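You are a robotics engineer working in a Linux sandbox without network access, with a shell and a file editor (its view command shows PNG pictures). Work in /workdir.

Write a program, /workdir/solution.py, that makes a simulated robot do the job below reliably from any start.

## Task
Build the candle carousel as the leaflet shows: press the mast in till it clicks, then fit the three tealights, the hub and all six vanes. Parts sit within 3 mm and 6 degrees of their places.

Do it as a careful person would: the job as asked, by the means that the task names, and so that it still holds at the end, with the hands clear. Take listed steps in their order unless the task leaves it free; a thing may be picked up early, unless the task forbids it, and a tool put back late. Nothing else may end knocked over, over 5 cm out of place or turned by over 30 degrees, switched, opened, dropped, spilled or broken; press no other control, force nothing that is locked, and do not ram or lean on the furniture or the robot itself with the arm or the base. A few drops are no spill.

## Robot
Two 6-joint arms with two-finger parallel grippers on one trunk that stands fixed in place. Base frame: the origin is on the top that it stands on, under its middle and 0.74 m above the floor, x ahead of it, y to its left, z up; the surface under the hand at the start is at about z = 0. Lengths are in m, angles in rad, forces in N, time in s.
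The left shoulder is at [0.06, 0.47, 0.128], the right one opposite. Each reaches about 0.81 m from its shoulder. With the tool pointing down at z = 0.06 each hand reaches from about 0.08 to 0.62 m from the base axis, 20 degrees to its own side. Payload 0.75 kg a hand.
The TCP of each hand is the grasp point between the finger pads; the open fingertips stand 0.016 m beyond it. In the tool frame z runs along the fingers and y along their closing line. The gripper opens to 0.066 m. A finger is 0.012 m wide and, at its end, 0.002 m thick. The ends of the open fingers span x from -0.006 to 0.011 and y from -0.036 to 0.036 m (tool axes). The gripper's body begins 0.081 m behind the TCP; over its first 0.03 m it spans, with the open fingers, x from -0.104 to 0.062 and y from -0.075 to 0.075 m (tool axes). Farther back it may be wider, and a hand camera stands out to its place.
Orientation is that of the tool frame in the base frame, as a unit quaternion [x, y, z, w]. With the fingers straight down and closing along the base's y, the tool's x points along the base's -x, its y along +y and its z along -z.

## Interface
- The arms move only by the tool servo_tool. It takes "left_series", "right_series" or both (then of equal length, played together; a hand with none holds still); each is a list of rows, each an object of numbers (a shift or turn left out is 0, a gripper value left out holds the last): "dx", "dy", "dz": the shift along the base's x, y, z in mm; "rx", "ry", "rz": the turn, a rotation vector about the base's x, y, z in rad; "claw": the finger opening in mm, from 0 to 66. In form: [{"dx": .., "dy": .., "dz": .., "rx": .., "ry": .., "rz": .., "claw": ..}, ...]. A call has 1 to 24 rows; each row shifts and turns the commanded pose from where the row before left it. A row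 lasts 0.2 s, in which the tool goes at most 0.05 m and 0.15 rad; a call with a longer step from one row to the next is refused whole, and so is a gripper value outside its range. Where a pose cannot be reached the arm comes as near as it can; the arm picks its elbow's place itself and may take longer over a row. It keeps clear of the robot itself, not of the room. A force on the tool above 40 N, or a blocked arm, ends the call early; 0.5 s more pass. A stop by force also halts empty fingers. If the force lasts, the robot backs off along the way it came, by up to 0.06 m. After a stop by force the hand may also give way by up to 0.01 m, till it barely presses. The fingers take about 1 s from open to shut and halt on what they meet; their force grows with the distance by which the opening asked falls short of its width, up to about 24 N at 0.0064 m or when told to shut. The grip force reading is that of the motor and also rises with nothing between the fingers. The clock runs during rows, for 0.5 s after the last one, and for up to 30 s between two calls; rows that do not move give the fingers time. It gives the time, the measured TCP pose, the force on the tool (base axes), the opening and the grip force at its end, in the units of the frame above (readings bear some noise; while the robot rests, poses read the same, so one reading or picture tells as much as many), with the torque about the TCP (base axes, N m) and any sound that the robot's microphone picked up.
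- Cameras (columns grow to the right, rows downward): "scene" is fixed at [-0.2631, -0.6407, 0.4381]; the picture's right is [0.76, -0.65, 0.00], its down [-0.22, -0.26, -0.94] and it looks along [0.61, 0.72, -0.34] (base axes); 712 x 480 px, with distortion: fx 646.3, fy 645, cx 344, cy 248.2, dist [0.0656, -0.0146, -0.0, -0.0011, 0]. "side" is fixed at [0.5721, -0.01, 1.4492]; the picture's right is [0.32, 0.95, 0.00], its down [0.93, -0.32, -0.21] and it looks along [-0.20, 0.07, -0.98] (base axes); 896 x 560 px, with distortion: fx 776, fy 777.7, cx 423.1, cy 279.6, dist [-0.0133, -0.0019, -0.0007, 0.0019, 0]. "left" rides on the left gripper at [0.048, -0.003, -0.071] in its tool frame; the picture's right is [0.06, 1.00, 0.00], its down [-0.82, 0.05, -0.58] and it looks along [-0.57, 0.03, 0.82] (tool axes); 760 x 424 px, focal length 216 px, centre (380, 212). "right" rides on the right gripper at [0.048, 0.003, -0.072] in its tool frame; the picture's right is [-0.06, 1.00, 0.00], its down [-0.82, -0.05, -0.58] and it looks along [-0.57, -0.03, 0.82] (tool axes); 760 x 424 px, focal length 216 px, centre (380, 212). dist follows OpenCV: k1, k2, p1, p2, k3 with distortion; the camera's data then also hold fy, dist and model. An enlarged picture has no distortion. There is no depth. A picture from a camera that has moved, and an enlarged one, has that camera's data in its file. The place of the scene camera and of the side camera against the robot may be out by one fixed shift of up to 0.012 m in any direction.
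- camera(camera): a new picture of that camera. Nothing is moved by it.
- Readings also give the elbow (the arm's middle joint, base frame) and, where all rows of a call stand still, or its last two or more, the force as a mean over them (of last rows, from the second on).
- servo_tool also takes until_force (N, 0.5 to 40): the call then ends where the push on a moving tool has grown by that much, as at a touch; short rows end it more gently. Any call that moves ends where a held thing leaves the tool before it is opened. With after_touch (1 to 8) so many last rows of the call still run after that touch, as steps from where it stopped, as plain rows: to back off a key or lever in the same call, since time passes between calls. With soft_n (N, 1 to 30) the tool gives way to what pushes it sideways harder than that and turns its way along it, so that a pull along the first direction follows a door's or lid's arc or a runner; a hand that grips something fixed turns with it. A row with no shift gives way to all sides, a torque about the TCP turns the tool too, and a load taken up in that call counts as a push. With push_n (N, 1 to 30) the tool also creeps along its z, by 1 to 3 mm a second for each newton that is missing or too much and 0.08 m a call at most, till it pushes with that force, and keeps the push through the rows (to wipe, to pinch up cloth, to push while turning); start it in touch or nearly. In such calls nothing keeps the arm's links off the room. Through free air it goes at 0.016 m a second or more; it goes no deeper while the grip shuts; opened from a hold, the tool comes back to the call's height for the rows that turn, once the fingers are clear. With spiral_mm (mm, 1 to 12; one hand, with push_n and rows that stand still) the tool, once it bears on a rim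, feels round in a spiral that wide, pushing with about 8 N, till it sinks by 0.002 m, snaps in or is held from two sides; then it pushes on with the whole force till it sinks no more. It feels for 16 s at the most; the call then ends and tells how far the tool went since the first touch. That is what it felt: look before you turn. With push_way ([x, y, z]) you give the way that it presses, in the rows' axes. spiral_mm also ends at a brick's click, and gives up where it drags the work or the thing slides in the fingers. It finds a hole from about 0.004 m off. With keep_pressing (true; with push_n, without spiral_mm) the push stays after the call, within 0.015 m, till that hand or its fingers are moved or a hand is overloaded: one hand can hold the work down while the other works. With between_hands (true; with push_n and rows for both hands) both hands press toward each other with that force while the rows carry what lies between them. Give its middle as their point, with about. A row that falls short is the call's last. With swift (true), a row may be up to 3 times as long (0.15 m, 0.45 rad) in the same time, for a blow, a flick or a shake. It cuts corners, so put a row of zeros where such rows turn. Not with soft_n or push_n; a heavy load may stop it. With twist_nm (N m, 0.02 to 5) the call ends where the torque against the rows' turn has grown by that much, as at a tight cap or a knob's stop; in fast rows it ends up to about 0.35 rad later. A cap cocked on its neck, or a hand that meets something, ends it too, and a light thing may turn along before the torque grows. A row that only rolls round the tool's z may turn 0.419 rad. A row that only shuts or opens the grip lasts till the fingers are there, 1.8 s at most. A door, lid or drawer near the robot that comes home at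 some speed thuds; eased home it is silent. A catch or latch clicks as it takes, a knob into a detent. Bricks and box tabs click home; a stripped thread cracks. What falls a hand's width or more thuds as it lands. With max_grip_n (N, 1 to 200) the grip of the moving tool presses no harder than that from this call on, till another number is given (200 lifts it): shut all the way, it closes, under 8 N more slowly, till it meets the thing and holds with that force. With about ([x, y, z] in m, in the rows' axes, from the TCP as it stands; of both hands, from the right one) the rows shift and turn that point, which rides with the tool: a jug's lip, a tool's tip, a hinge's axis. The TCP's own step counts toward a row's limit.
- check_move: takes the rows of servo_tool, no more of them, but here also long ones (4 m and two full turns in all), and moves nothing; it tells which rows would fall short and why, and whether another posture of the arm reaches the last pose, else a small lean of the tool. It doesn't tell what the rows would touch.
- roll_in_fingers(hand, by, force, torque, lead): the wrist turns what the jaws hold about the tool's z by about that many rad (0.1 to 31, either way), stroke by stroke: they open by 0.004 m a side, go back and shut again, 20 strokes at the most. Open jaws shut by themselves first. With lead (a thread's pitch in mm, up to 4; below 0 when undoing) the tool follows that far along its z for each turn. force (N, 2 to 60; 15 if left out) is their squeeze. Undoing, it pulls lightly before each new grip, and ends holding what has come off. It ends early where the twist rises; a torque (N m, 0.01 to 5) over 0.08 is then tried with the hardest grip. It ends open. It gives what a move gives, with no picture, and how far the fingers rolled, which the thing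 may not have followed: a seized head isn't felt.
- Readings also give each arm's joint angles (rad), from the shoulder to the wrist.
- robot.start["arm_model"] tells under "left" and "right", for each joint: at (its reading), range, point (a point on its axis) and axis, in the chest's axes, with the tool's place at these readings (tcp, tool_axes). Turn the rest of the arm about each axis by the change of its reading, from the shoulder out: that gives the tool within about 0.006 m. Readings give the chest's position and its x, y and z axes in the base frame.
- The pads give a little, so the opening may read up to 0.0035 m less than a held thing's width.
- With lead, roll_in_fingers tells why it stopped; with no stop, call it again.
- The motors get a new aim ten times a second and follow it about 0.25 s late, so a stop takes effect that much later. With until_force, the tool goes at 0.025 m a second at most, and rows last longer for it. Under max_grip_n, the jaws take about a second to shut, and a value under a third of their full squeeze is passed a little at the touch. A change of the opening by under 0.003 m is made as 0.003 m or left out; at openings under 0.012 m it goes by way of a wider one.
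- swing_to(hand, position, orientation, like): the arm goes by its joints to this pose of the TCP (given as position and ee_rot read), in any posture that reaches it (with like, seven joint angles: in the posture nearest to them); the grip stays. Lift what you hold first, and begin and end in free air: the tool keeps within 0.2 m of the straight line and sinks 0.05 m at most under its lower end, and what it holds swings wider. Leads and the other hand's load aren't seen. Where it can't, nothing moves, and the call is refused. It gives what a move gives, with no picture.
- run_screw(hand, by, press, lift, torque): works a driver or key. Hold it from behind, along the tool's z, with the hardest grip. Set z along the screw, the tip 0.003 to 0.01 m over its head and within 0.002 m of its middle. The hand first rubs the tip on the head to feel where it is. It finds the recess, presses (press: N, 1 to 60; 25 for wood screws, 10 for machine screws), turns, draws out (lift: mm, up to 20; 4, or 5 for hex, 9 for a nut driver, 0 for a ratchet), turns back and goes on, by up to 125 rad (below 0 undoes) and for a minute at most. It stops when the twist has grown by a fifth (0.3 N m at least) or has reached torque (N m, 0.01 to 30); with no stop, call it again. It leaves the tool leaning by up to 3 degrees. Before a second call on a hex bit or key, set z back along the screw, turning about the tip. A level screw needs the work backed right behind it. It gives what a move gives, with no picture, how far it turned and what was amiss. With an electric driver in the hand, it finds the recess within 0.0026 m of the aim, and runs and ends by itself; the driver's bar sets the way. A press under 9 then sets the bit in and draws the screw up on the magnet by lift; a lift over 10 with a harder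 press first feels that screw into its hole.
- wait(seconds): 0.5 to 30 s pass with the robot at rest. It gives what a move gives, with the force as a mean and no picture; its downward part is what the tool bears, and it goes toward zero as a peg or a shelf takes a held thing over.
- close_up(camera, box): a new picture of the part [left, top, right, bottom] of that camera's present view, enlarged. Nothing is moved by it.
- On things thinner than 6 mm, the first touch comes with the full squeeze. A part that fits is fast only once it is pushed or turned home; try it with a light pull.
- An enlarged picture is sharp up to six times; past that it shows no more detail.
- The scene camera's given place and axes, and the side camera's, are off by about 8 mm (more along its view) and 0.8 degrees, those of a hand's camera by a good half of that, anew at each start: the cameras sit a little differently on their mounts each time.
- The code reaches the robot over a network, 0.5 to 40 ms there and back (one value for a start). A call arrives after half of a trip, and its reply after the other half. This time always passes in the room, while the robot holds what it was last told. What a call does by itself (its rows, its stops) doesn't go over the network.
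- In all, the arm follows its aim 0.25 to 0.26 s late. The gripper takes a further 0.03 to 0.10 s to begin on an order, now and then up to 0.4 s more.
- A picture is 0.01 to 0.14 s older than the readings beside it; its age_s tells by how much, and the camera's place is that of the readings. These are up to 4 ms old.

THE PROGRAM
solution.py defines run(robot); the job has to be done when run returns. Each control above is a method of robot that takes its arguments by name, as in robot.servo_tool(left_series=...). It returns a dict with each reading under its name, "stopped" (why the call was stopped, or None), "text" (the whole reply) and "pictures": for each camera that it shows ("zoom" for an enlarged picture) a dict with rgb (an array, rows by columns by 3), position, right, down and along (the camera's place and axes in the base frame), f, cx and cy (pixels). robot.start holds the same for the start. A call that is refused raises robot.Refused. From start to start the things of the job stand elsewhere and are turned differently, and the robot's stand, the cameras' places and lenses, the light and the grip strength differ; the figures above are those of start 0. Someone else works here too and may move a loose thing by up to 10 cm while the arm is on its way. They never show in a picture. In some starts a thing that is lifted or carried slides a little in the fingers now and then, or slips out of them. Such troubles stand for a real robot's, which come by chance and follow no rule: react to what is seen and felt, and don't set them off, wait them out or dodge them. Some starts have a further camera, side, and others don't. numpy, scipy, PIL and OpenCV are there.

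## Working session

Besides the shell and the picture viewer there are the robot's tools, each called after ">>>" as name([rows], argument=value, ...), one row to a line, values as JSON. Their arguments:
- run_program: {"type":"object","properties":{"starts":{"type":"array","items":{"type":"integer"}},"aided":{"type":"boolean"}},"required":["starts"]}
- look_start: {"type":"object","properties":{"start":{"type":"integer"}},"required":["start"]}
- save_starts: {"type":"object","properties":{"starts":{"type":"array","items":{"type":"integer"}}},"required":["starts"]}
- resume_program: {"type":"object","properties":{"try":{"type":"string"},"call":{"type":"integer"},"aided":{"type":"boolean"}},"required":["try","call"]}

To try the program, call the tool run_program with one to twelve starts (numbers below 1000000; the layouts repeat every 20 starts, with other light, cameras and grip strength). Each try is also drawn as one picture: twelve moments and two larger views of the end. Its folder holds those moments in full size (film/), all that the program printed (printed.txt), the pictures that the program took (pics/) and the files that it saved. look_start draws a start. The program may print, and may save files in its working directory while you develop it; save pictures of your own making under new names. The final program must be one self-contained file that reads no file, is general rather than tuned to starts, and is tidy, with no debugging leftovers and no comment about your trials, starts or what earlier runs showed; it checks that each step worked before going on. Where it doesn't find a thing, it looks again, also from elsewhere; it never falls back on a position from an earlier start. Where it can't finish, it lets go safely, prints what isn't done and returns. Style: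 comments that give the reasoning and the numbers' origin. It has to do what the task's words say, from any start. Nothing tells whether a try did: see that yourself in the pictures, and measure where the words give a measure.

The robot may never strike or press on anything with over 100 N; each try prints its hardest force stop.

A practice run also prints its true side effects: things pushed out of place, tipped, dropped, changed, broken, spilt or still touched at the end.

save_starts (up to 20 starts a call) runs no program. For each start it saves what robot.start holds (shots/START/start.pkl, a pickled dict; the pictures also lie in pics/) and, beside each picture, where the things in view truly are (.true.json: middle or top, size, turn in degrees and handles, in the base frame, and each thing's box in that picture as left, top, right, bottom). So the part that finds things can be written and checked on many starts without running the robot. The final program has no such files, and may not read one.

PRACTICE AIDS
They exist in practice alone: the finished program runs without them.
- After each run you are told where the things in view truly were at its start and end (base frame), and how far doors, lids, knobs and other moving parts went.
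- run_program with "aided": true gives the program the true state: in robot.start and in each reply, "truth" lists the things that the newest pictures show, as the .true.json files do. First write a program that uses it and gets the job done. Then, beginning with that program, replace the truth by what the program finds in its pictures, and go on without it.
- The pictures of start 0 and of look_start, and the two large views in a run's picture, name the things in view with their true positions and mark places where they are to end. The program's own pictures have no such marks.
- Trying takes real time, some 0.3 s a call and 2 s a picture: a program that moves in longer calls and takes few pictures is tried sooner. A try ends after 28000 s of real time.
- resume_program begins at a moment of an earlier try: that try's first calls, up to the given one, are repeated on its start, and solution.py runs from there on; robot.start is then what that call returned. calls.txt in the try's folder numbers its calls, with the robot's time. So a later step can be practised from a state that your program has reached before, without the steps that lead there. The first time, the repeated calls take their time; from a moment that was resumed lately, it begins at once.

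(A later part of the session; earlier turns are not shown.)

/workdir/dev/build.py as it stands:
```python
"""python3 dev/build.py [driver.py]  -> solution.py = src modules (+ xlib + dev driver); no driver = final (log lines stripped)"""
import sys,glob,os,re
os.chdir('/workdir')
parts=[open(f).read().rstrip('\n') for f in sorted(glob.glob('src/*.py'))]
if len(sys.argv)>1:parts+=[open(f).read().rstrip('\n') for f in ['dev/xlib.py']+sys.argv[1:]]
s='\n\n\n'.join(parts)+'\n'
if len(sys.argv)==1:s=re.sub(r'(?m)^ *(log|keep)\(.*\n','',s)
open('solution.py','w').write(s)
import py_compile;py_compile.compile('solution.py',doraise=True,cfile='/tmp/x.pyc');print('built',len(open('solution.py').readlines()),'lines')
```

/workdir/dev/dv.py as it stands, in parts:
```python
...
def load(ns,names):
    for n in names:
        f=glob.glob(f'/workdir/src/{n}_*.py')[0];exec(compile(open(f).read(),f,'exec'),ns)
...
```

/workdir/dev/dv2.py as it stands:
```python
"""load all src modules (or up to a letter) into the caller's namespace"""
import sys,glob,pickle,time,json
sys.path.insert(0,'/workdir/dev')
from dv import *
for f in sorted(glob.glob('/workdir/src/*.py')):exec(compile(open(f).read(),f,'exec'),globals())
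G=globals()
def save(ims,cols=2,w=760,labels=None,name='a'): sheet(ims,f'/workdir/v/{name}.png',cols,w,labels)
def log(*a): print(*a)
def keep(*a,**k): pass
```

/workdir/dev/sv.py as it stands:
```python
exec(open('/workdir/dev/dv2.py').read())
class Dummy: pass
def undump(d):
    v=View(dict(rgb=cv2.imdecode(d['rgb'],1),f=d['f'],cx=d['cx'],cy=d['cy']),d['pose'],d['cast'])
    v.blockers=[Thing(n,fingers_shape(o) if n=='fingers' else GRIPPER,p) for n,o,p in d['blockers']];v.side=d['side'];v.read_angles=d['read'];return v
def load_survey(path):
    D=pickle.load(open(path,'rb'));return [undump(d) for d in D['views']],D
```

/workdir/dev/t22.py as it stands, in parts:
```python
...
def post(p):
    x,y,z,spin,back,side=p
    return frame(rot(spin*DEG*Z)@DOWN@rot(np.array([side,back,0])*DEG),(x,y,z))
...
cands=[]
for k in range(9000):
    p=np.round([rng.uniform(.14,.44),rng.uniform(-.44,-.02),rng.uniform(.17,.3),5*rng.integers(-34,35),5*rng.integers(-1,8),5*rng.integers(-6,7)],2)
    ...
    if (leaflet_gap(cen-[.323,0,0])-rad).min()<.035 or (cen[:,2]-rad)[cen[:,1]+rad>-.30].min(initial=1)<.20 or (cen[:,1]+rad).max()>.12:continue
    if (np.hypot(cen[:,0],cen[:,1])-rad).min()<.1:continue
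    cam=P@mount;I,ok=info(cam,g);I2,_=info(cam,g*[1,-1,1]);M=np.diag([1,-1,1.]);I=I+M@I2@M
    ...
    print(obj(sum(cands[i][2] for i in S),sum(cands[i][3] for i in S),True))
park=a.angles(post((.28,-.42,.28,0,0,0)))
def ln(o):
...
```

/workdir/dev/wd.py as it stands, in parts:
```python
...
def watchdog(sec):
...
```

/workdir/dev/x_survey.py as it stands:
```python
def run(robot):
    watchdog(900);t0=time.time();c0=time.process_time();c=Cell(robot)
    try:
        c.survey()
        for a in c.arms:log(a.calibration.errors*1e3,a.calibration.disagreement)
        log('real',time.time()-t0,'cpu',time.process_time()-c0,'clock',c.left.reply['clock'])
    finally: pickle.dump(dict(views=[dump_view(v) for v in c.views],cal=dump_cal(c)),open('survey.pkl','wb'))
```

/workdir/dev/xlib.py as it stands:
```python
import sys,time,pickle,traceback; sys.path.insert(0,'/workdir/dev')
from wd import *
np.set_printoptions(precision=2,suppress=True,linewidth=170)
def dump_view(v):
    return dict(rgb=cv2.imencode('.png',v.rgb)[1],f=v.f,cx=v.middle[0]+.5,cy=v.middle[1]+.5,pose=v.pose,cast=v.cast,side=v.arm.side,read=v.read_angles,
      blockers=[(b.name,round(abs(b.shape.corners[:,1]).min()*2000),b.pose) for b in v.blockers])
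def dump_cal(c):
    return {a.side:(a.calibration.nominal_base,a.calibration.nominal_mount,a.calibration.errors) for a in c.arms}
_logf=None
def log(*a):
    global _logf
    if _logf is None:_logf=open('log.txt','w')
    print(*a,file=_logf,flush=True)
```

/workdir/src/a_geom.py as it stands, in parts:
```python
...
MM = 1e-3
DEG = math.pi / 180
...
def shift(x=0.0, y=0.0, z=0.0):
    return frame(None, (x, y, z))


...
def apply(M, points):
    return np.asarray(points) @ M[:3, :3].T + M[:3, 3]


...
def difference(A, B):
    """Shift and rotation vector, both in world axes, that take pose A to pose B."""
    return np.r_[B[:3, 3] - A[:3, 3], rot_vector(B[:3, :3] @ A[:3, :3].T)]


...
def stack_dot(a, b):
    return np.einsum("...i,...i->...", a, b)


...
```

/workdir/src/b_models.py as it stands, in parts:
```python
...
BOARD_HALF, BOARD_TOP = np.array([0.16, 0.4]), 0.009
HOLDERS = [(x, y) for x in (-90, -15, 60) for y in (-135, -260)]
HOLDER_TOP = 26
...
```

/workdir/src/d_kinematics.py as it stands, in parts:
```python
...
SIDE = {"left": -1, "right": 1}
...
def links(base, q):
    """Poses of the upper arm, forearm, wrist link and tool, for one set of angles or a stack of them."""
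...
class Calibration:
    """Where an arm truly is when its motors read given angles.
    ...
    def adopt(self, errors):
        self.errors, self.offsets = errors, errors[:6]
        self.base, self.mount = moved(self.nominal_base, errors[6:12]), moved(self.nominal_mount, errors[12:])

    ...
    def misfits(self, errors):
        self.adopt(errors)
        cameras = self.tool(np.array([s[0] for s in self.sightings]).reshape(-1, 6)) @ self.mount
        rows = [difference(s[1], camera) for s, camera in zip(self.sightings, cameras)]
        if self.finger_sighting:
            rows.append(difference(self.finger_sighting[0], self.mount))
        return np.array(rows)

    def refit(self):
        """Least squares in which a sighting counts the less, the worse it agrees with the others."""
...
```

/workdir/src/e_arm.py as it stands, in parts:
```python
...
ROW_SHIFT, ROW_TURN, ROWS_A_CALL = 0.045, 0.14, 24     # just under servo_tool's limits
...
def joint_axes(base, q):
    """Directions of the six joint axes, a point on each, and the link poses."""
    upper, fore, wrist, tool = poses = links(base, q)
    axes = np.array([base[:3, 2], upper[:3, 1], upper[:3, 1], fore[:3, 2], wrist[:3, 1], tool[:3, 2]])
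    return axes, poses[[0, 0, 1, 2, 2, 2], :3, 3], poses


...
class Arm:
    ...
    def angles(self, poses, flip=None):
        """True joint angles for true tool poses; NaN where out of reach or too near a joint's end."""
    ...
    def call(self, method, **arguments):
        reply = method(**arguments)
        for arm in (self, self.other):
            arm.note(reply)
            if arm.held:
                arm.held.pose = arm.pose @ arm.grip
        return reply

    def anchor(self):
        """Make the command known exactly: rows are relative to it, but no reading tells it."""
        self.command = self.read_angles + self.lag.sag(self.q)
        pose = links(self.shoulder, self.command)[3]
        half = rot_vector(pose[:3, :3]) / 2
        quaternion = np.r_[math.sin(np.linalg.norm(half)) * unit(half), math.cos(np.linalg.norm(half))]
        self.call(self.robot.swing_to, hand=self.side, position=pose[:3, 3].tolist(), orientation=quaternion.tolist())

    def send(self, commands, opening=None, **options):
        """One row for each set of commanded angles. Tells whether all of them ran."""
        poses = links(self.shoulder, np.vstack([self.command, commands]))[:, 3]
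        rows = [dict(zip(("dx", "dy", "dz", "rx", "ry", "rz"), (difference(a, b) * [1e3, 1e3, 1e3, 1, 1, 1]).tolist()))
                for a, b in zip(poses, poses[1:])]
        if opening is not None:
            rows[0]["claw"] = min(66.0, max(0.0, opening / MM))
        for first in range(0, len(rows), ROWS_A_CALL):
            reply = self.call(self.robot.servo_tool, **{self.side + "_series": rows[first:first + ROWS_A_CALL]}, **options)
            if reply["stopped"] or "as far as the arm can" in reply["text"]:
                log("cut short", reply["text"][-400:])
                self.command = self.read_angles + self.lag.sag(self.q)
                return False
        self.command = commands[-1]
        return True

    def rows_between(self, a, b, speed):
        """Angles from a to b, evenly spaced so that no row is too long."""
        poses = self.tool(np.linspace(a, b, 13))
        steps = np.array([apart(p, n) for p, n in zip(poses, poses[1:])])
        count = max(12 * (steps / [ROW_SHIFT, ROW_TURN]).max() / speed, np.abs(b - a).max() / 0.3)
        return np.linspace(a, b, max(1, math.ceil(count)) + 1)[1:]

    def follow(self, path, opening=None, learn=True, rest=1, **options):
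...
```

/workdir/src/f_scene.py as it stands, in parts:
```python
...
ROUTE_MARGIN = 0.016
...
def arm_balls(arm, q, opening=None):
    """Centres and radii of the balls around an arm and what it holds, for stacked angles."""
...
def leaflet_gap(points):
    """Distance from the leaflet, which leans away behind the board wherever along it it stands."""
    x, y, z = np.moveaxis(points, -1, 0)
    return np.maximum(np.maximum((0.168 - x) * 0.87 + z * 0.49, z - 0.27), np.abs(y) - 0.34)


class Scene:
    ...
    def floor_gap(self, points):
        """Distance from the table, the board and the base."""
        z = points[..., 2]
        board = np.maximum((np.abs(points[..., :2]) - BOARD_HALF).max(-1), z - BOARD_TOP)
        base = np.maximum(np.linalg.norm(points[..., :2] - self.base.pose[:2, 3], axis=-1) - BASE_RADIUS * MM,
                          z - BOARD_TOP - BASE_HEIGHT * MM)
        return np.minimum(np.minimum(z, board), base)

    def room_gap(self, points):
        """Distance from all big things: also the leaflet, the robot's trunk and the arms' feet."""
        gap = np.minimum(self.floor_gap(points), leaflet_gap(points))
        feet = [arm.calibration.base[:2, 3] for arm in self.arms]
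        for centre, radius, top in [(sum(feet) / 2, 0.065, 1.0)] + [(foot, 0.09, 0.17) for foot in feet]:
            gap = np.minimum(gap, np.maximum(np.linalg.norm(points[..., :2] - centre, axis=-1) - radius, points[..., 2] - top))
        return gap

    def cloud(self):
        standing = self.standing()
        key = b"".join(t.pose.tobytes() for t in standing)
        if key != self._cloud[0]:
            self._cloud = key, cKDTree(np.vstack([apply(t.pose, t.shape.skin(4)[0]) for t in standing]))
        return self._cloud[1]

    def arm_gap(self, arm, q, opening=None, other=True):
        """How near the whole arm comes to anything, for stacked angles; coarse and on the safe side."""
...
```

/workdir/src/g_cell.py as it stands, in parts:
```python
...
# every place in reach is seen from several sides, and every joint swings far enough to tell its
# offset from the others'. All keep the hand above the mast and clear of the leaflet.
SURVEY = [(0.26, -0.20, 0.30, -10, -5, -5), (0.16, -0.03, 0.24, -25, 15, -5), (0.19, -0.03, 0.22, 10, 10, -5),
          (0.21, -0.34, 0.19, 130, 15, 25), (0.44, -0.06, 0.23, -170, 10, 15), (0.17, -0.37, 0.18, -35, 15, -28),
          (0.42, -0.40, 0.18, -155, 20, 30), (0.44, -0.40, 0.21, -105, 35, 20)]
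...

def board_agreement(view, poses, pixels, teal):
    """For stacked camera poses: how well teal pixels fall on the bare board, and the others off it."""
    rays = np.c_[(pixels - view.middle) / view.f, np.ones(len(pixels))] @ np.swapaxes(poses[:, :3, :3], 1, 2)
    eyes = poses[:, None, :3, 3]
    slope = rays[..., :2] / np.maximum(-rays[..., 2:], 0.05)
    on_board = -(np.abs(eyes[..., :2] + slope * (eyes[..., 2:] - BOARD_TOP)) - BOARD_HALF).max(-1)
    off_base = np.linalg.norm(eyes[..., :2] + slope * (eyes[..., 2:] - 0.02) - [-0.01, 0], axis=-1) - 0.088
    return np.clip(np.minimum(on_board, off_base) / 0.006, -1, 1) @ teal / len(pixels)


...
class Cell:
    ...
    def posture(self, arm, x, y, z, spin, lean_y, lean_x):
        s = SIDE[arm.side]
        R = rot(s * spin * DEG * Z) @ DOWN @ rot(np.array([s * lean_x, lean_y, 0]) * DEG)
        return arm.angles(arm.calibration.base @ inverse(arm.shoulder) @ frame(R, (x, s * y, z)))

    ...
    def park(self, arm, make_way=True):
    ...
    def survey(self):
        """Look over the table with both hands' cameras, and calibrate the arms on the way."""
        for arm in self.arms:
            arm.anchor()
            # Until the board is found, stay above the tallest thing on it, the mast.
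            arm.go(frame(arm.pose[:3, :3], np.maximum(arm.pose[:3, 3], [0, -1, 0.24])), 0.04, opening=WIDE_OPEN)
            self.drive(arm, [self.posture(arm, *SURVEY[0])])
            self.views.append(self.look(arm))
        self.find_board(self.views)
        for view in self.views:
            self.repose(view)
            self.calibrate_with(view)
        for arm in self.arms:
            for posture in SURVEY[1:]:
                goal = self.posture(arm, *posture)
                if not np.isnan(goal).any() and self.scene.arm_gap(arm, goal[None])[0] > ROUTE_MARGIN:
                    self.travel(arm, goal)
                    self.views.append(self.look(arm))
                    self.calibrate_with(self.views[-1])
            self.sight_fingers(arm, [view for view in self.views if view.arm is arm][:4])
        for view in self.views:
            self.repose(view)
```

```bash
cd /workdir && cat > dev/t26.py <<'EOF'
exec(open('/workdir/dev/sv.py').read())
out=pickle.load(open('/workdir/v/sight.pkl','rb'))
import collections
R=collections.defaultdict(list)
for key,d in out.items():
    b,m,e0=d['cal'];c=Calibration(b,m);c.adopt(e0);c.sightings=[s[:3] for s in d['s']]
    if len(c.sightings)<5:continue
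    c.refit();r=c.misfits(c.errors)
    for s,x in zip(d['s'],r):
        q=s[0]*[SIDE[key[1]],1,1,SIDE[key[1]],1,SIDE[key[1]]]
        R[(key[0]>=20,key[1],tuple(np.round(q[[0,1,5]]*2.5).astype(int).tolist()))].append(np.r_[x*1e3,np.sqrt(np.diag(np.linalg.inv(s[2]+np.eye(6))))*1e3])
np.set_printoptions(precision=1)
for k in sorted(R):
    a=np.array(R[k])
    if len(a)>=3:print(k,len(a),'mean',a[:,:6].mean(0),'sd',a[:,:6].std(0),'claimed',a[:,6:].mean(0))
EOF
python3 dev/t26.py
```

```text
(False, 'left', (0, -1, 1)) 10 mean [ 0.2 -0.1  0.5  0.5  0.8 -0.3] sd [0.3 0.2 0.3 0.9 1.1 0.4] claimed [0.3 0.2 0.2 0.4 0.8 0.3]
(False, 'left', (2, 0, -1)) 10 mean [ -13.8   12.8   37.7 -179.9 -256.4    1.7] sd [ 42.2  39.9 113.  540.1 771.6   4.3] claimed [100.4 100.2 100.3 100.6 101.3 100.5]
(False, 'left', (2, 0, 0)) 10 mean [-15.    7.8  35.2 132.  251.9 -61.8] sd [ 44.7  23.5 105.5 395.8 756.8 188.3] claimed [100.3 100.2 100.3 100.7 101.1 100.5]
(False, 'left', (2, 0, 1)) 10 mean [ -6.3  15.   36.1  24.3 290.9 -23.6] sd [ 19.   44.6 107.   72.1 867.   71.5] claimed [100.4 100.2 100.2 100.4 101.5 100.3]
(False, 'left', (2, 0, 2)) 10 mean [ -17.5   17.5   39.    -0.5 -313.8    7.5] sd [ 50.9  51.3 117.4   1.4 937.4  22.8] claimed [100.4 100.3 100.2 100.6 101.2 100.4]
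(False, 'left', (2, 0, 5)) 18 mean [-0.4 -0.  -0.5  0.2 -1.6 -0.8] sd [0.5 0.8 0.2 2.3 1.5 1.2] claimed [2.8 1.4 0.9 4.5 7.9 3.4]
(False, 'left', (3, 0, 4)) 10 mean [ 0.   0.1 -0.  -0.2 -0.3  0.1] sd [0.4 0.2 0.2 0.6 1.3 0.5] claimed [0.2 0.2 0.3 0.5 1.  0.4]
(False, 'right', (0, -1, 1)) 9 mean [ 0.   0.1  0.7 -1.2  0.4  0.1] sd [0.3 0.4 0.5 1.  1.  0.7] claimed [0.2 0.2 0.2 0.4 0.9 0.4]
(False, 'right', (2, 0, -1)) 9 mean [0.5 0.1 0.2 0.1 1.3 0.4] sd [0.3 0.2 0.3 0.8 1.  0.7] claimed [0.4 0.2 0.2 0.6 1.3 0.5]
(False, 'right', (2, 0, 0)) 9 mean [ 0.1  0.   0.2 -0.1  0.3 -0.8] sd [0.2 0.1 0.3 0.8 0.9 1.1] claimed [0.4 0.2 0.3 0.8 1.3 0.6]
(False, 'right', (2, 0, 1)) 9 mean [ 0.4 -0.2  0.1  0.4  2.5  0.4] sd [0.5 0.2 0.2 0.9 2.  0.7] claimed [0.4 0.2 0.2 0.5 1.6 0.4]
(False, 'right', (2, 0, 2)) 9 mean [-0.6  0.  -0.3  0.4 -1.7 -0.2] sd [0.3 0.2 0.3 0.5 1.3 0.7] claimed [0.4 0.3 0.2 0.7 1.3 0.4]
(False, 'right', (2, 0, 5)) 17 mean [-0.4 -0.4 -0.3  1.9 -1.5  0.2] sd [0.4 0.4 0.4 2.5 1.4 1.4] claimed [ 4.   1.5  1.2  5.4 12.1  4. ]
(False, 'right', (3, 0, 4)) 9 mean [-0.1  0.   0.1 -0.7 -1.   0. ] sd [0.3 0.2 0.6 0.6 1.3 0.6] claimed [0.2 0.3 0.3 0.6 1.2 0.5]
(True, 'left', (0, 0, 6)) 5 mean [   4.5   77.3   65.6  494.8 -110.    62.2] sd [  9.4 154.1 131.6 990.6 219.  125.9] claimed [200.3 200.2 200.2 200.4 201.  200.3]
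(True, 'left', (0, 1, 4)) 4 mean [-1.6  1.   0.3 -1.8 -4.6  2.1] sd [0.6 0.4 0.3 1.  2.1 0.5] claimed [0.6 0.6 0.4 1.6 1.7 0.9]
(True, 'left', (2, 0, 3)) 5 mean [-44.   32.   88.2 -38.5 594.5 -27.7] sd [  89.2   65.3  177.    79.8 1187.1   57.6] claimed [200.4 200.2 200.2 200.4 201.  200.3]
(True, 'left', (2, 1, -6)) 5 mean [  6.9   5.9  76.8 574.5 -62.5  39.7] sd [  15.3   13.2  152.6 1146.2  119.7   80.6] claimed [200.3 200.2 200.2 200.5 201.1 200.3]
(True, 'left', (3, -2, -3)) 4 mean [-56.   88.9  85.8 635.  292.3 144.3] sd [  99.1  152.3  146.9 1101.5  498.2  251.9] claimed [250.3 250.3 250.5 251.  251.3 250.4]
(True, 'left', (3, 1, 3)) 3 mean [ 0.3  0.2  1.5 -0.6  3.1  1.7] sd [0.2 0.5 0.7 2.  0.4 1.1] claimed [0.4 0.3 0.4 0.8 1.5 0.5]
(True, 'right', (0, 0, 6)) 5 mean [-0.1 -0.  -0.2  0.5  0.2 -0.1] sd [0.2 0.3 0.3 0.4 1.2 1.2] claimed [0.4 0.2 0.3 0.5 1.2 0.4]
(True, 'right', (0, 1, 4)) 4 mean [-1.2 -0.8  0.3  1.3 -4.4 -1. ] sd [0.4 0.8 0.7 1.2 1.1 2. ] claimed [0.7 0.6 0.5 1.8 1.9 1. ]
(True, 'right', (2, 0, 3)) 5 mean [ 0.4  0.5 -0.2 -1.   1.  -0.4] sd [0.5 0.3 0.1 0.7 1.5 0.9] claimed [0.5 0.3 0.3 0.7 1.4 0.4]
(True, 'right', (2, 1, -6)) 5 mean [-0.6  0.2  0.6 -0.5 -2.1  0.1] sd [0.3 0.2 0.5 1.  1.7 0.6] claimed [0.4 0.2 0.2 0.5 1.2 0.3]
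(True, 'right', (3, -2, -3)) 5 mean [ 1.5 -0.7  1.7  0.5  6.2  0.7] sd [0.7 0.5 0.9 1.3 3.2 0.9] claimed [0.4 0.4 0.5 1.3 1.4 0.7]
(True, 'right', (3, 1, 3)) 3 mean [-0.1 -0.5  0.1  1.2  0.3 -0.2] sd [0.2 0.6 0.3 1.  0.6 2.5] claimed [0.4 0.3 0.3 0.8 1.3 0.5]
```

```bash
cd /workdir && cat > dev/t27.py <<'EOF'
exec(open('/workdir/dev/sv.py').read())
out=pickle.load(open('/workdir/v/sight.pkl','rb'))
floor=np.diag([.3e-3]*3+[.05*DEG]*3)**2
def tq(q):
    axes, points, poses = joint_axes(np.eye(4), q);T=[]
    for joints, mass, at in ((2, 0.8, 0.66 * points[2]), (3, 0.7, (points[2] + points[3]) / 2),(6, 0.9, apply(poses[3], [-0.01, 0, -0.11]))):
        t=np.zeros(6);t[:joints]=9.81*mass*stack_dot(np.cross(Z, at - points), axes)[:joints];T.append(t)
    return np.array(T)
blocks=[]
for key,d in out.items():
    b,m,e0=d['cal'];S=[s for s in d['s'] if s[3]>.6]
    if len(S)<5 or key[0]==9:continue
    c=Calibration(b,m);c.adopt(e0);c.sightings=[s[:3] for s in S];c.refit();e=c.errors.copy();r=c.misfits(e)
    if np.abs(r).max()>.03:continue
    J=np.stack([(c.misfits(e+1e-5*k)-r)/1e-5 for k in np.eye(18)],-1);c.adopt(e);F=[]
    for s,j in zip(S,J):
        q=s[0];T=tq(q).sum(0);ax,pt,L=joint_axes(c.base,q+c.offsets);cam=L[3]@c.mount
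        f={}
        for k in (1,2,3,4,5):f['g%d'%k]=j[:,k]*T[k]
        for k in (1,2,3,4,5):f['play%d'%k]=j[:,k]*np.tanh(T[k]/.03)
        f['upper']=np.r_[L[0][:3,2],0,0,0];f['crank']=np.r_[L[0][:3,0],0,0,0];f['fore']=np.r_[L[1][:3,2],0,0,0]
        f['focal']=np.r_[cam[:3,2]*cam[2,3]/-cam[2,2],0,0,0]
        for k in range(6):f['gain%d'%k]=j[:,k]*q[k]
        F.append(np.array(list(f.values())).T)
    W=np.array([np.linalg.cholesky(np.linalg.inv(np.linalg.inv(s[2]+np.eye(6))+floor)).T for s in S])
    A=np.vstack([(W@J).reshape(-1,18),np.diag(1/c.SPREAD)]);y=np.r_[(W@r[...,None]).ravel(),e/c.SPREAD];Fm=np.vstack([(W@np.array(F)).reshape(-1,len(f)),np.zeros((18,len(f)))])
    Pn=np.eye(len(A))-A@np.linalg.pinv(A);blocks.append((Pn@y,Pn@Fm,len(S)*6))
names=list(f);y=np.concatenate([b[0] for b in blocks]);F=np.vstack([b[1] for b in blocks]);n=sum(b[2] for b in blocks);print(len(blocks),y@y/n)
S=[]
for it in range(7):
    def sc(k):
        x=np.linalg.lstsq(F[:,S+[k]],-y,rcond=None)[0];r=y+F[:,S+[k]]@x;return r@r/n,x
    k=min((k for k in range(len(names)) if k not in S),key=lambda k:sc(k)[0]);c,x=sc(k);S.append(k);print(round(c,3),dict(zip([names[i] for i in S],(x*1e3).round(2).tolist())))
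EOF
python3 dev/t27.py
```

```text
27 1.2474860860283974
1.218 {'play5': -1.22}
1.203 {'play5': -1.25, 'focal': -1.92}
1.196 {'play5': -1.19, 'focal': -1.91, 'g1': 0.14}
1.184 {'play5': -1.18, 'focal': -1.53, 'g1': 0.26, 'fore': 0.54}
1.176 {'play5': -1.15, 'focal': -1.73, 'g1': 0.3, 'fore': 0.58, 'g4': -1.95}
1.159 {'play5': -1.28, 'focal': -2.23, 'g1': 0.28, 'fore': 0.75, 'g4': -4.18, 'g2': 2.14}
1.144 {'play5': -1.42, 'focal': -2.06, 'g1': 0.27, 'fore': 0.85, 'g4': -5.42, 'g2': 2.05, 'gain3': 2.17}
```

```bash
cd /workdir && python3 - <<'EOF'
p='src/f_scene.py';s=open(p).read()
s=s.replace('''    """Distance from the leaflet, which leans away behind the board wherever along it it stands."""
    x, y, z = np.moveaxis(points, -1, 0)
    return np.maximum(np.maximum((0.168 - x) * 0.87 + z * 0.49, z - 0.27), np.abs(y) - 0.34)
''','''    """Distance from the leaflet, which leans away by 30 degrees behind the board, wherever along it it stands."""
    x, y, z = np.moveaxis(points, -1, 0)
    return np.maximum(np.maximum((0.165 - x) * 0.87 + z * 0.49, z - 0.27), np.abs(y) - 0.27)
''')
a=s.index('    def room_gap');b=s.index('    def cloud')
s=s[:a]+'''    def room_gap(self, points):
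        """Distance from all big things: also the leaflet, the walls, the robot's trunk and the arms' feet."""
        walls = (TABLE_HALF[1] + 0.005 - np.abs(points[..., 1]), TABLE_HALF[0] - points[..., 0])
        gap = np.min([self.floor_gap(points), leaflet_gap(points), *walls], axis=0)
        feet = [arm.calibration.base[:2, 3] for arm in self.arms]
        posts = [(foot, radius, top) for foot in feet for radius, top in ((0.112, 0.025), (0.08, 0.17))]
        for centre, radius, top in posts + [(sum(feet) / 2 - [0.06, 0], 0.055, 1.0)]:
            away = np.linalg.norm(points[..., :2] - centre, axis=-1) - radius
            gap = np.minimum(gap, np.maximum(away, points[..., 2] - top))
        return gap

'''+s[b:]
open(p,'w').write(s)
p='src/b_models.py';s=open(p).read()
s=s.replace("HOLDERS = [","TABLE_HALF = np.array([0.375, 0.65])    # walls stand right behind its far edge and its left end\nHOLDERS = [",1)
open(p,'w').write(s)
p='src/e_arm.py';s=open(p).read()
a=s.index('        poses = links(self.shoulder, np.vstack([self.command, commands]))');b=s.index('    def rows_between')
s=s[:a]+'''        poses = links(self.shoulder, np.vstack([self.command, commands]))[:, 3]
        rows = []
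        for a, b in zip(poses, poses[1:]):
            step = difference(a, b)
            count = 1 + int(max(np.linalg.norm(step[:3]) / 0.0495, np.linalg.norm(step[3:]) / 0.149))
            values = (step * [1e3, 1e3, 1e3, 1, 1, 1] / count).tolist()
            rows += [dict(zip(("dx", "dy", "dz", "rx", "ry", "rz"), values)) for _ in range(count)]
        if opening is not None:
            rows[0]["claw"] = min(66.0, max(0.0, opening / MM))
        for first in range(0, len(rows), ROWS_A_CALL):
            series = {self.side + "_series": rows[first:first + ROWS_A_CALL]}
            reply = self.call(self.robot.servo_tool, **series, **options)
            if reply["stopped"] or "as far as the arm can" in reply["text"]:
                log("cut short", [t for t in reply["text"].split("\\n") if "row" in t], reply["stopped"])
                self.anchor()
                return False
        self.command = commands[-1]
        return True

'''+s[b:]
open(p,'w').write(s)
p='src/g_cell.py';s=open(p).read()
s=s.replace("self.scene.arm_gap(arm, goal[None])[0] > ROUTE_MARGIN","self.scene.arm_gap(arm, goal[None], other=False)[0] > ROUTE_MARGIN")
open(p,'w').write(s)
p='dev/t22.py';s=open(p).read()
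s=s.replace("    if (np.hypot(cen[:,0],cen[:,1])-rad).min()<.1:continue","    if (np.hypot(cen[:,0],cen[:,1])-rad).min()<.1 or (cen[:,1]-rad).min()<-.55 or q[2]+.5*max(0,q[4]-1.2)>2.8:continue")
s=s.replace("park=a.angles(post((.28,-.42,.28,0,0,0)))","park=a.angles(post((.28,-.40,.28,0,0,0)));print('park',park,(lambda c,r:(c[0,:,1]-r).min())(*arm_balls(a,park[None],.066)))").replace("range(9000)","range(14000)")
open(p,'w').write(s)
EOF
grep -n "PARKED =" src/g_cell.py; python3 dev/t22.py
```

```text
12:PARKED = (0.28, -0.42, 0.28, 0, 0, 0)
3272
cov pct [0.06  0.106 0.211 0.5   0.917] rms 0.6660355999635438
0.10329569910174682
cov pct [0.051 0.142 0.277 0.49  0.882] rms 0.6648473470516912
0.12064066825039801
cov pct [0.051 0.142 0.277 0.49  0.882] rms 0.6648473470516912
0.12064066825039801
park [ 0.306 -0.41   1.805  0.     1.747  0.307] -0.5463130543895832
86.80446197690043
(0.32, -0.21, 0.3, -15.0, 25.0, -5.0) [0.581 0.173 1.172 0.42  1.997 0.98 ] 184
(0.14, -0.11, 0.25, 20.0, -5.0, -20.0) [ 1.278 -0.189  1.75   0.144  1.25   0.907] 132
(0.15, -0.09, 0.23, -30.0, 20.0, -25.0) [ 1.203 -0.208  1.895  0.321  0.982  1.612] 165
(0.42, -0.33, 0.25, -135.0, 35.0, 30.0) [-0.011 -0.027  1.736  0.813  1.428  2.225] 197
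(0.14, -0.38, 0.21, -40.0, 10.0, -30.0) [-0.184 -1.146  2.469  0.544  1.683  0.615] 125
(0.22, -0.43, 0.18, 35.0, 0.0, -25.0) [-0.141 -0.473  2.25   0.315  1.667 -0.769] 116
(0.44, -0.38, 0.23, 170.0, -5.0, 0.0) [ 0.214  0.159  1.365  0.033  1.699 -2.749] 108
(0.37, -0.05, 0.22, 165.0, 35.0, -5.0) [ 1.158  0.556  0.909 -0.619  1.652 -1.781] 107
```

```bash
cd /workdir && grep -c "TABLE_HALF" src/b_models.py src/f_scene.py && grep -n "self.anchor()" src/e_arm.py && python3 - <<'EOF'
p='src/g_cell.py';s=open(p).read()
a=s.index('SURVEY = [');b=s.index('def board_agreement')
s=s[:a]+'''SURVEY = [(0.26, -0.20, 0.30, -10, -5, -5), (0.15, -0.11, 0.25, 20, -5, -20), (0.15, -0.09, 0.23, -30, 20, -25),
          (0.42, -0.33, 0.25, -135, 35, 30), (0.16, -0.38, 0.21, -40, 10, -30), (0.22, -0.43, 0.18, 35, 0, -25),
          (0.37, -0.06, 0.23, 165, 35, -5), (0.44, -0.38, 0.23, 170, -5, 0)]
PARKED = (0.28, -0.42, 0.28, 0, 0, 0)


'''+s[b:]
s=s.replace("All keep the hand above the mast and clear of the leaflet.","All keep the arm above the mast, and clear of the leaflet and the wall.")
open(p,'w').write(s)
open('dev/x_survey.py','w').write('''def run(robot):
    watchdog(900);t0=time.time();c0=time.process_time();c=Cell(robot)
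    try:
        c.survey()
        for a in c.arms:log(a.calibration.errors*1e3,a.calibration.disagreement)
        log('real',time.time()-t0,'cpu',time.process_time()-c0,'clock',c.left.reply['clock'],'views',len(c.views))
    except Exception as e: log(traceback.format_exc());print('EXC',repr(e))
    finally: pickle.dump(dict(views=[dump_view(v) for v in c.views],cal=dump_cal(c)),open('survey.pkl','wb'))
''')
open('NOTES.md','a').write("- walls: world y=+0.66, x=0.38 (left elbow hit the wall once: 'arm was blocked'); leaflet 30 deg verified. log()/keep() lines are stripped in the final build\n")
EOF
cat > dev/t28.py <<'EOF'
exec(open('/workdir/dev/sv.py').read())
class R: start=pickle.load(open('/workdir/shots/2/start.pkl','rb'))
for bx,by in ((.323,-.07),(.323,.08),(.373,-.07),(.373,.08)):
    c=Cell(R)
    for a in c.arms:a.calibration.nominal_base=shift(-bx,-by)@a.shoulder;a.calibration.adopt(np.zeros(18))
    for a in c.arms:print(bx,by,a.side,np.array([c.scene.arm_gap(a,c.posture(a,*p)[None],other=False)[0] for p in SURVEY+[PARKED]])*1e3)
EOF
python3 dev/t28.py; python3 dev/build.py dev/x_survey.py
```

```text
src/b_models.py:1
src/f_scene.py:1
151:                self.anchor()
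0.323 -0.07 left [45.    41.373 36.543 45.    12.772 40.866 45.    45.    44.096]
0.323 -0.07 right [45.   45.   45.   45.   12.43 45.   45.   45.   45.  ]
0.323 0.08 left [45.    45.    45.    45.    12.772 45.    45.    45.    45.   ]
0.323 0.08 right [43.556 31.567 26.743 45.    12.43  30.866 45.    45.    34.863]
0.373 -0.07 left [45.    41.373 36.543 45.    12.772 40.866 45.    45.    44.096]
0.373 -0.07 right [45.   45.   45.   45.   12.43 45.   45.   45.   45.  ]
0.373 0.08 left [45.    45.    45.    45.    12.772 45.    45.    45.    45.   ]
0.373 0.08 right [43.556 31.567 26.743 45.    12.43  30.866 45.    45.    34.863]
built 1359 lines
```

```bash
cd /workdir && sed -i 's/(0.16, -0.38, 0.21, -40, 10, -30)/(0.18, -0.37, 0.22, -40, 10, -27)/' src/g_cell.py && python3 dev/t28.py | head -2; python3 dev/build.py dev/x_survey.py
```

```text
0.323 -0.07 left [45.    41.373 36.543 45.    29.591 40.866 45.    45.    44.096]
0.323 -0.07 right [45.    45.    45.    45.    29.591 45.    45.    45.    45.   ]
built 1359 lines
```

>>> run_program(starts=[21,25,30,34,35,36,37,38])

```text
start 21: the program ran to its end; ended at 56 s after 36 calls; force stops 0; side effects: none; picture: runs/014_start21/film.png
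truly, at the start (base frame, m): red heart tealight middle [0.302, 0.048, 0.021], turned 91.0 degrees; red heart tealight middle [0.238, 0.001, 0.021], turned -115.0 degrees; red heart tealight middle [0.241, -0.088, 0.021], turned 30.0 degrees; fan hub middle [0.345, 0.26, 0.026], turned 160.0 degrees; petal vane middle [0.193, -0.364, 0.01], turned 52.0 degrees; petal vane middle [0.358, -0.246, 0.029], turned -90.0 degrees; petal vane middle [0.396, -0.207, 0.02], turned -81.0 degrees; petal vane middle [0.171, -0.18, 0.011], turned -47.0 degrees; petal vane middle [0.385, -0.407, 0.016], turned -47.0 degrees; petal vane middle [0.521, -0.351, 0.022], turned -132.0 degrees; brass mast middle [0.443, 0.08, 0.088], turned -90.0 degrees; carousel base middle [0.363, -0.07, 0.019], turned -90.0 degrees; teal work board middle [0.373, -0.07, 0.014], turned -90.0 degrees
truly, at the end (base frame, m): red heart tealight middle [0.302, 0.048, 0.021], turned 91.0 degrees; red heart tealight middle [0.238, 0.001, 0.021], turned -115.0 degrees; red heart tealight middle [0.241, -0.088, 0.021], turned 30.0 degrees; fan hub middle [0.345, 0.26, 0.026], turned 160.0 degrees; petal vane middle [0.193, -0.364, 0.01], turned 52.0 degrees; petal vane middle [0.358, -0.246, 0.029], turned -90.0 degrees; petal vane middle [0.396, -0.207, 0.02], turned -81.0 degrees; petal vane middle [0.171, -0.18, 0.011], turned -47.0 degrees; petal vane middle [0.385, -0.407, 0.016], turned -47.0 degrees; petal vane middle [0.521, -0.351, 0.022], turned -132.0 degrees; brass mast middle [0.443, 0.08, 0.088], turned -90.0 degrees; carousel base middle [0.363, -0.07, 0.019], turned -90.0 degrees; teal work board middle [0.373, -0.07, 0.014], turned -90.0 degrees; candle carousel leaflet middle [0.65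, -0.055, 0.133], turned -91.0 degrees

start 25: the program ran to its end; ended at 54 s after 36 calls; force stops 0; side effects: none; picture: runs/014_start25/film.png
truly, at the start (base frame, m): red heart tealight middle [0.197, 0.272, 0.021], turned 55.0 degrees; red heart tealight middle [0.143, 0.183, 0.015], turned -53.0 degrees; red heart tealight middle [0.255, 0.344, 0.021], turned 113.0 degrees; fan hub middle [0.435, 0.229, 0.026], turned 116.0 degrees; petal vane middle [0.125, -0.002, 0.013], turned 146.0 degrees; petal vane middle [0.309, -0.192, 0.021], turned 143.0 degrees; petal vane middle [0.43, -0.174, 0.019], turned -134.0 degrees; petal vane middle [0.104, -0.239, 0.011], turned 64.0 degrees; petal vane middle [0.294, -0.416, 0.014], turned -160.0 degrees; petal vane middle [0.403, -0.328, 0.016], turned 17.0 degrees; brass mast middle [0.393, 0.13, 0.088], turned -90.0 degrees; carousel base middle [0.313, -0.02, 0.019], turned -90.0 degrees; teal work board middle [0.323, -0.02, 0.014], turned -90.0 degrees; candle carousel leaflet middle [0.595, -0.033, 0.133], turned -89.0 degrees
truly, at the end (base frame, m): red heart tealight middle [0.197, 0.272, 0.021], turned 55.0 degrees; red heart tealight middle [0.143, 0.183, 0.015], turned -53.0 degrees; red heart tealight middle [0.255, 0.344, 0.021], turned 113.0 degrees; fan hub middle [0.435, 0.229, 0.026], turned 116.0 degrees; petal vane middle [0.125, -0.002, 0.013], turned 146.0 degrees; petal vane middle [0.309, -0.192, 0.021], turned 143.0 degrees; petal vane middle [0.43, -0.174, 0.019], turned -134.0 degrees; petal vane middle [0.104, -0.239, 0.011], turned 64.0 degrees; petal vane middle [0.294, -0.416, 0.014], turned -160.0 degrees; petal vane middle [0.403, -0.328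, 0.016], turned 17.0 degrees; brass mast middle [0.393, 0.13, 0.088], turned -90.0 degrees; candle carousel leaflet middle [0.595, -0.033, 0.133], turned -89.0 degrees; carousel base middle [0.313, -0.02, 0.019], turned -90.0 degrees; teal work board middle [0.323, -0.02, 0.014], turned -90.0 degrees

start 30: the program ran to its end; ended at 56 s after 36 calls; force stops 0; side effects: none; picture: runs/014_start30/film.png
truly, at the start (base frame, m): red heart tealight middle [0.26, 0.397, 0.021], turned -166.0 degrees; red heart tealight middle [0.162, -0.015, 0.012], turned -156.0 degrees; red heart tealight middle [0.203, 0.336, 0.018], turned 30.0 degrees; fan hub middle [0.459, 0.356, 0.026], turned 133.0 degrees; petal vane middle [0.284, -0.084, 0.019], turned -18.0 degrees; petal vane middle [0.447, -0.181, 0.015], turned -52.0 degrees; petal vane middle [0.491, 0.224, 0.019], turned 75.0 degrees; petal vane middle [0.292, -0.347, 0.019], turned -109.0 degrees; petal vane middle [0.342, -0.225, 0.023], turned -82.0 degrees; petal vane middle [0.452, -0.296, 0.019], turned 62.0 degrees; brass mast middle [0.443, 0.18, 0.088], turned -90.0 degrees; carousel base middle [0.363, 0.03, 0.019], turned -90.0 degrees; teal work board middle [0.373, 0.03, 0.014], turned -90.0 degrees; candle carousel leaflet middle [0.64, 0.03, 0.133], turned -90.0 degrees
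truly, at the end (base frame, m): red heart tealight middle [0.26, 0.397, 0.021], turned -166.0 degrees; red heart tealight middle [0.162, -0.015, 0.012], turned -156.0 degrees; red heart tealight middle [0.203, 0.336, 0.018], turned 30.0 degrees; fan hub middle [0.459, 0.356, 0.026], turned 133.0 degrees; petal vane middle [0.284, -0.084, 0.019], turned -18.0 degrees; petal vane middle [0.447, -0.181, 0.015], turned -52.0 degrees; petal vane middle [0.491, 0.224, 0.019], turned 75.0 degrees; petal vane middle [0.292, -0.347, 0.019], turned -109.0 degrees; petal vane middle [0.342, -0.225, 0.023], turned -82.0 degrees; petal vane middle [0.452, -0.296, 0.019], turned 62.0 degrees; brass mast middle [0.443, 0.18, 0.088], turned -90.0 degrees; carousel base middle [0.363, 0.03, 0.019], turned -90.0 degrees; teal work board middle [0.373, 0.03, 0.014], turned -90.0 degrees; candle carousel leaflet middle [0.64, 0.03, 0.133], turned -90.0 degrees

start 34: the program ran to its end; ended at 55 s after 36 calls; force stops 0; side effects: none; picture: runs/014_start34/film.png
truly, at the start (base frame, m): red heart tealight middle [0.233, 0.32, 0.021], turned 32.0 degrees; red heart tealight middle [0.164, -0.07, 0.021], turned -171.0 degrees; red heart tealight middle [0.159, 0.17, 0.02], turned 34.0 degrees; fan hub middle [0.425, 0.175, 0.026], turned -167.0 degrees; petal vane middle [0.159, -0.306, 0.01], turned 69.0 degrees; petal vane middle [0.308, -0.246, 0.029], turned -90.0 degrees; petal vane middle [0.387, -0.191, 0.021], turned -4.0 degrees; petal vane middle [0.26, -0.437, 0.015], turned 99.0 degrees; petal vane middle [0.468, -0.311, 0.019], turned 168.0 degrees; petal vane middle [0.38, -0.415, 0.019], turned -134.0 degrees; brass mast middle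 [0.393, 0.08, 0.088], turned -90.0 degrees; carousel base middle [0.313, -0.07, 0.019], turned -90.0 degrees; teal work board middle [0.323, -0.07, 0.014], turned -90.0 degrees; candle carousel leaflet middle [0.603, -0.059, 0.133], turned -90.0 degrees
truly, at the end (base frame, m): red heart tealight middle [0.233, 0.32, 0.021], turned 32.0 degrees; red heart tealight middle [0.164, -0.07, 0.021], turned -171.0 degrees; red heart tealight middle [0.159, 0.17, 0.02], turned 34.0 degrees; fan hub middle [0.425, 0.175, 0.026], turned -167.0 degrees; petal vane middle [0.159, -0.306, 0.01], turned 69.0 degrees; petal vane middle [0.308, -0.246, 0.029], turned -90.0 degrees; petal vane middle [0.387, -0.191, 0.021], turned -4.0 degrees; petal vane middle [0.26, -0.437, 0.015], turned 99.0 degrees; petal vane middle [0.468, -0.311, 0.019], turned 168.0 degrees; petal vane middle [0.38, -0.415, 0.019], turned -134.0 degrees; brass mast middle [0.393, 0.08, 0.088], turned -90.0 degrees; candle carousel leaflet middle [0.603, -0.059, 0.133], turned -90.0 degrees; carousel base middle [0.313, -0.07, 0.019], turned -90.0 degrees; teal work board middle [0.323, -0.07, 0.014], turned -90.0 degrees

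start 35: the program ran to its end; ended at 55 s after 36 calls; force stops 0; side effects: none; picture: runs/014_start35/film.png
truly, at the start (base frame, m): red heart tealight middle [0.237, 0.24, 0.021], turned 18.0 degrees; red heart tealight middle [0.233, 0.002, 0.021], turned -135.0 degrees; red heart tealight middle [0.305, 0.12, 0.021], turned -97.0 degrees; fan hub middle [0.411, 0.323, 0.026], turned 88.0 degrees; petal vane middle [0.225, -0.088, 0.02], turned 58.0 degrees; petal vane middle [0.428, 0.206, 0.018], turned 73.0 degrees; petal vane middle [0.502, -0.225, 0.019], turned -99.0 degrees; petal vane middle [0.179, -0.224, 0.008], turned -125.0 degrees; petal vane middle [0.311, -0.37, 0.019], turned 119.0 degrees; petal vane middle [0.438, -0.421, 0.014], turned -89.0 degrees; brass mast middle [0.443, 0.13, 0.088], turned -90.0 degrees; carousel base middle [0.363, -0.02, 0.019], turned -90.0 degrees; teal work board middle [0.373, -0.02, 0.014], turned -90.0 degrees; candle carousel leaflet middle [0.648, -0.029, 0.133], turned -90.0 degrees
truly, at the end (base frame, m): red heart tealight middle [0.237, 0.24, 0.021], turned 18.0 degrees; red heart tealight middle [0.233, 0.002, 0.021], turned -135.0 degrees; red heart tealight middle [0.305, 0.12, 0.021], turned -97.0 degrees; fan hub middle [0.411, 0.323, 0.026], turned 88.0 degrees; petal vane middle [0.225, -0.088, 0.02], turned 58.0 degrees; petal vane middle [0.428, 0.206, 0.018], turned 73.0 degrees; petal vane middle [0.502, -0.225, 0.019], turned -99.0 degrees; petal vane middle [0.179, -0.224, 0.008], turned -125.0 degrees; petal vane middle [0.311, -0.37, 0.019], turned 119.0 degrees; petal vane middle [0.438, -0.421, 0.014], turned -89.0 degrees; brass mast middle [0.443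, 0.13, 0.088], turned -90.0 degrees; carousel base middle [0.363, -0.02, 0.019], turned -90.0 degrees; teal work board middle [0.373, -0.02, 0.014], turned -90.0 degrees; candle carousel leaflet middle [0.648, -0.029, 0.133], turned -90.0 degrees

start 36: the program ran to its end; ended at 55 s after 36 calls; force stops 0; side effects: none; picture: runs/014_start36/film.png
truly, at the start (base frame, m): red heart tealight middle [0.22, 0.023, 0.021], turned -108.0 degrees; red heart tealight middle [0.253, 0.453, 0.021], turned -26.0 degrees; red heart tealight middle [0.307, 0.231, 0.021], turned -178.0 degrees; fan hub middle [0.488, 0.31, 0.026], turned 12.0 degrees; petal vane middle [0.283, -0.102, 0.017], turned 3.0 degrees; petal vane middle [0.397, -0.069, 0.018], turned 107.0 degrees; petal vane middle [0.465, -0.07, 0.019], turned 87.0 degrees; petal vane middle [0.271, -0.198, 0.029], turned 144.0 degrees; petal vane middle [0.339, -0.323, 0.014], turned -104.0 degrees; petal vane middle [0.475, -0.194, 0.019], turned 120.0 degrees; brass mast middle [0.443, 0.23, 0.088], turned -90.0 degrees; carousel base middle [0.363, 0.08, 0.019], turned -90.0 degrees; teal work board middle [0.373, 0.08, 0.014], turned -90.0 degrees; candle carousel leaflet middle [0.644, -0.017, 0.133], turned -91.0 degrees
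truly, at the end (base frame, m): red heart tealight middle [0.22, 0.023, 0.021], turned -108.0 degrees; red heart tealight middle [0.253, 0.453, 0.021], turned -26.0 degrees; red heart tealight middle [0.307, 0.231, 0.021], turned -178.0 degrees; fan hub middle [0.488, 0.31, 0.026], turned 12.0 degrees; petal vane middle [0.283, -0.102, 0.017], turned 3.0 degrees; petal vane middle [0.397, -0.069, 0.018], turned 107.0 degrees; petal vane middle [0.465, -0.07, 0.019], turned 87.0 degrees; petal vane middle [0.271, -0.198, 0.029], turned 144.0 degrees; petal vane middle [0.339, -0.323, 0.014], turned -104.0 degrees; petal vane middle [0.475, -0.194, 0.019], turned 120.0 degrees; brass mast middle [0.443, 0.23, 0.088], turned -90.0 degrees; carousel base middle [0.363, 0.08, 0.019], turned -90.0 degrees; teal work board middle [0.373, 0.08, 0.014], turned -90.0 degrees; candle carousel leaflet middle [0.644, -0.017, 0.133], turned -91.0 degrees

start 37: the program ran to its end; ended at 56 s after 36 calls; force stops 0; side effects: none; picture: runs/014_start37/film.png
truly, at the start (base frame, m): red heart tealight middle [0.248, 0.265, 0.021], turned 141.0 degrees; red heart tealight middle [0.264, 0.36, 0.021], turned 72.0 degrees; red heart tealight middle [0.153, 0.243, 0.018], turned 89.0 degrees; fan hub middle [0.327, 0.253, 0.026], turned -90.0 degrees; petal vane middle [0.11, -0.003, 0.011], turned 154.0 degrees; petal vane middle [0.308, -0.196, 0.029], turned -90.0 degrees; petal vane middle [0.454, 0.111, 0.019], turned -92.0 degrees; petal vane middle [0.199, -0.335, 0.019], turned 142.0 degrees; petal vane middle [0.387, -0.287, 0.03], turned 17.0 degrees; petal vane middle [0.407, -0.394, 0.014], turned -148.0 degrees; brass mast middle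 [0.393, 0.13, 0.088], turned -90.0 degrees; carousel base middle [0.313, -0.02, 0.019], turned -90.0 degrees; teal work board middle [0.323, -0.02, 0.014], turned -90.0 degrees; candle carousel leaflet middle [0.59, -0.02, 0.133], turned -90.0 degrees
truly, at the end (base frame, m): red heart tealight middle [0.248, 0.265, 0.021], turned 141.0 degrees; red heart tealight middle [0.264, 0.36, 0.021], turned 72.0 degrees; red heart tealight middle [0.153, 0.243, 0.018], turned 89.0 degrees; fan hub middle [0.327, 0.253, 0.026], turned -90.0 degrees; petal vane middle [0.11, -0.003, 0.011], turned 154.0 degrees; petal vane middle [0.308, -0.196, 0.029], turned -90.0 degrees; petal vane middle [0.454, 0.111, 0.019], turned -92.0 degrees; petal vane middle [0.199, -0.335, 0.019], turned 142.0 degrees; petal vane middle [0.387, -0.287, 0.03], turned 17.0 degrees; petal vane middle [0.407, -0.394, 0.014], turned -148.0 degrees; brass mast middle [0.393, 0.13, 0.088], turned -90.0 degrees; candle carousel leaflet middle [0.59, -0.02, 0.133], turned -90.0 degrees; carousel base middle [0.313, -0.02, 0.019], turned -90.0 degrees; teal work board middle [0.323, -0.02, 0.014], turned -90.0 degrees

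start 38: the program ran to its end; ended at 55 s after 36 calls; force stops 0; side effects: none; picture: runs/014_start38/film.png
truly, at the start (base frame, m): red heart tealight middle [0.241, -0.042, 0.021], turned 110.0 degrees; red heart tealight middle [0.279, 0.146, 0.021], turned -112.0 degrees; red heart tealight middle [0.22, 0.252, 0.021], turned 146.0 degrees; fan hub middle [0.431, 0.258, 0.026], turned -77.0 degrees; petal vane middle [0.167, -0.214, 0.01], turned 138.0 degrees; petal vane middle [0.489, -0.094, 0.019], turned 56.0 degrees; petal vane middle [0.432, -0.227, 0.02], turned -34.0 degrees; petal vane middle [0.206, -0.126, 0.012], turned -15.0 degrees; petal vane middle [0.485, -0.353, 0.018], turned 82.0 degrees; petal vane middle [0.38, -0.388, 0.015], turned 62.0 degrees; brass mast middle [0.443, 0.13, 0.088], turned -90.0 degrees; carousel base middle [0.363, -0.02, 0.019], turned -90.0 degrees; teal work board middle [0.373, -0.02, 0.014], turned -90.0 degrees; candle carousel leaflet middle [0.64, -0.02, 0.133], turned -90.0 degrees
truly, at the end (base frame, m): red heart tealight middle [0.241, -0.042, 0.021], turned 110.0 degrees; red heart tealight middle [0.279, 0.146, 0.021], turned -112.0 degrees; red heart tealight middle [0.22, 0.252, 0.021], turned 146.0 degrees; fan hub middle [0.431, 0.258, 0.026], turned -77.0 degrees; petal vane middle [0.167, -0.214, 0.01], turned 138.0 degrees; petal vane middle [0.489, -0.094, 0.019], turned 56.0 degrees; petal vane middle [0.432, -0.227, 0.02], turned -34.0 degrees; petal vane middle [0.206, -0.126, 0.012], turned -15.0 degrees; petal vane middle [0.485, -0.353, 0.018], turned 82.0 degrees; petal vane middle [0.38, -0.388, 0.015], turned 62.0 degrees; brass mast middle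 [0.443, 0.13, 0.088], turned -90.0 degrees; carousel base middle [0.363, -0.02, 0.019], turned -90.0 degrees; teal work board middle [0.373, -0.02, 0.014], turned -90.0 degrees; candle carousel leaflet middle [0.64, -0.02, 0.133], turned -90.0 degrees
```

```bash
cd /workdir; grep -hE "real|cut|Error" runs/014*/log.txt | cut -c1-200
```

```text
real 95.87561917304993 cpu 3.8076061030000004 clock 55.5 views 16
real 78.886159658432 cpu 3.7360507409999997 clock 54.5 views 16
real 82.00900745391846 cpu 3.6678686999999996 clock 56.2 views 16
real 83.57386517524719 cpu 3.7104159769999994 clock 55.3 views 16
real 97.03537487983704 cpu 3.8015694360000003 clock 54.9 views 16
real 99.09174108505249 cpu 3.769583721 clock 54.9 views 16
real 99.56165385246277 cpu 3.817041918 clock 55.7 views 16
real 81.65271592140198 cpu 3.729988226 clock 55.5 views 16
```

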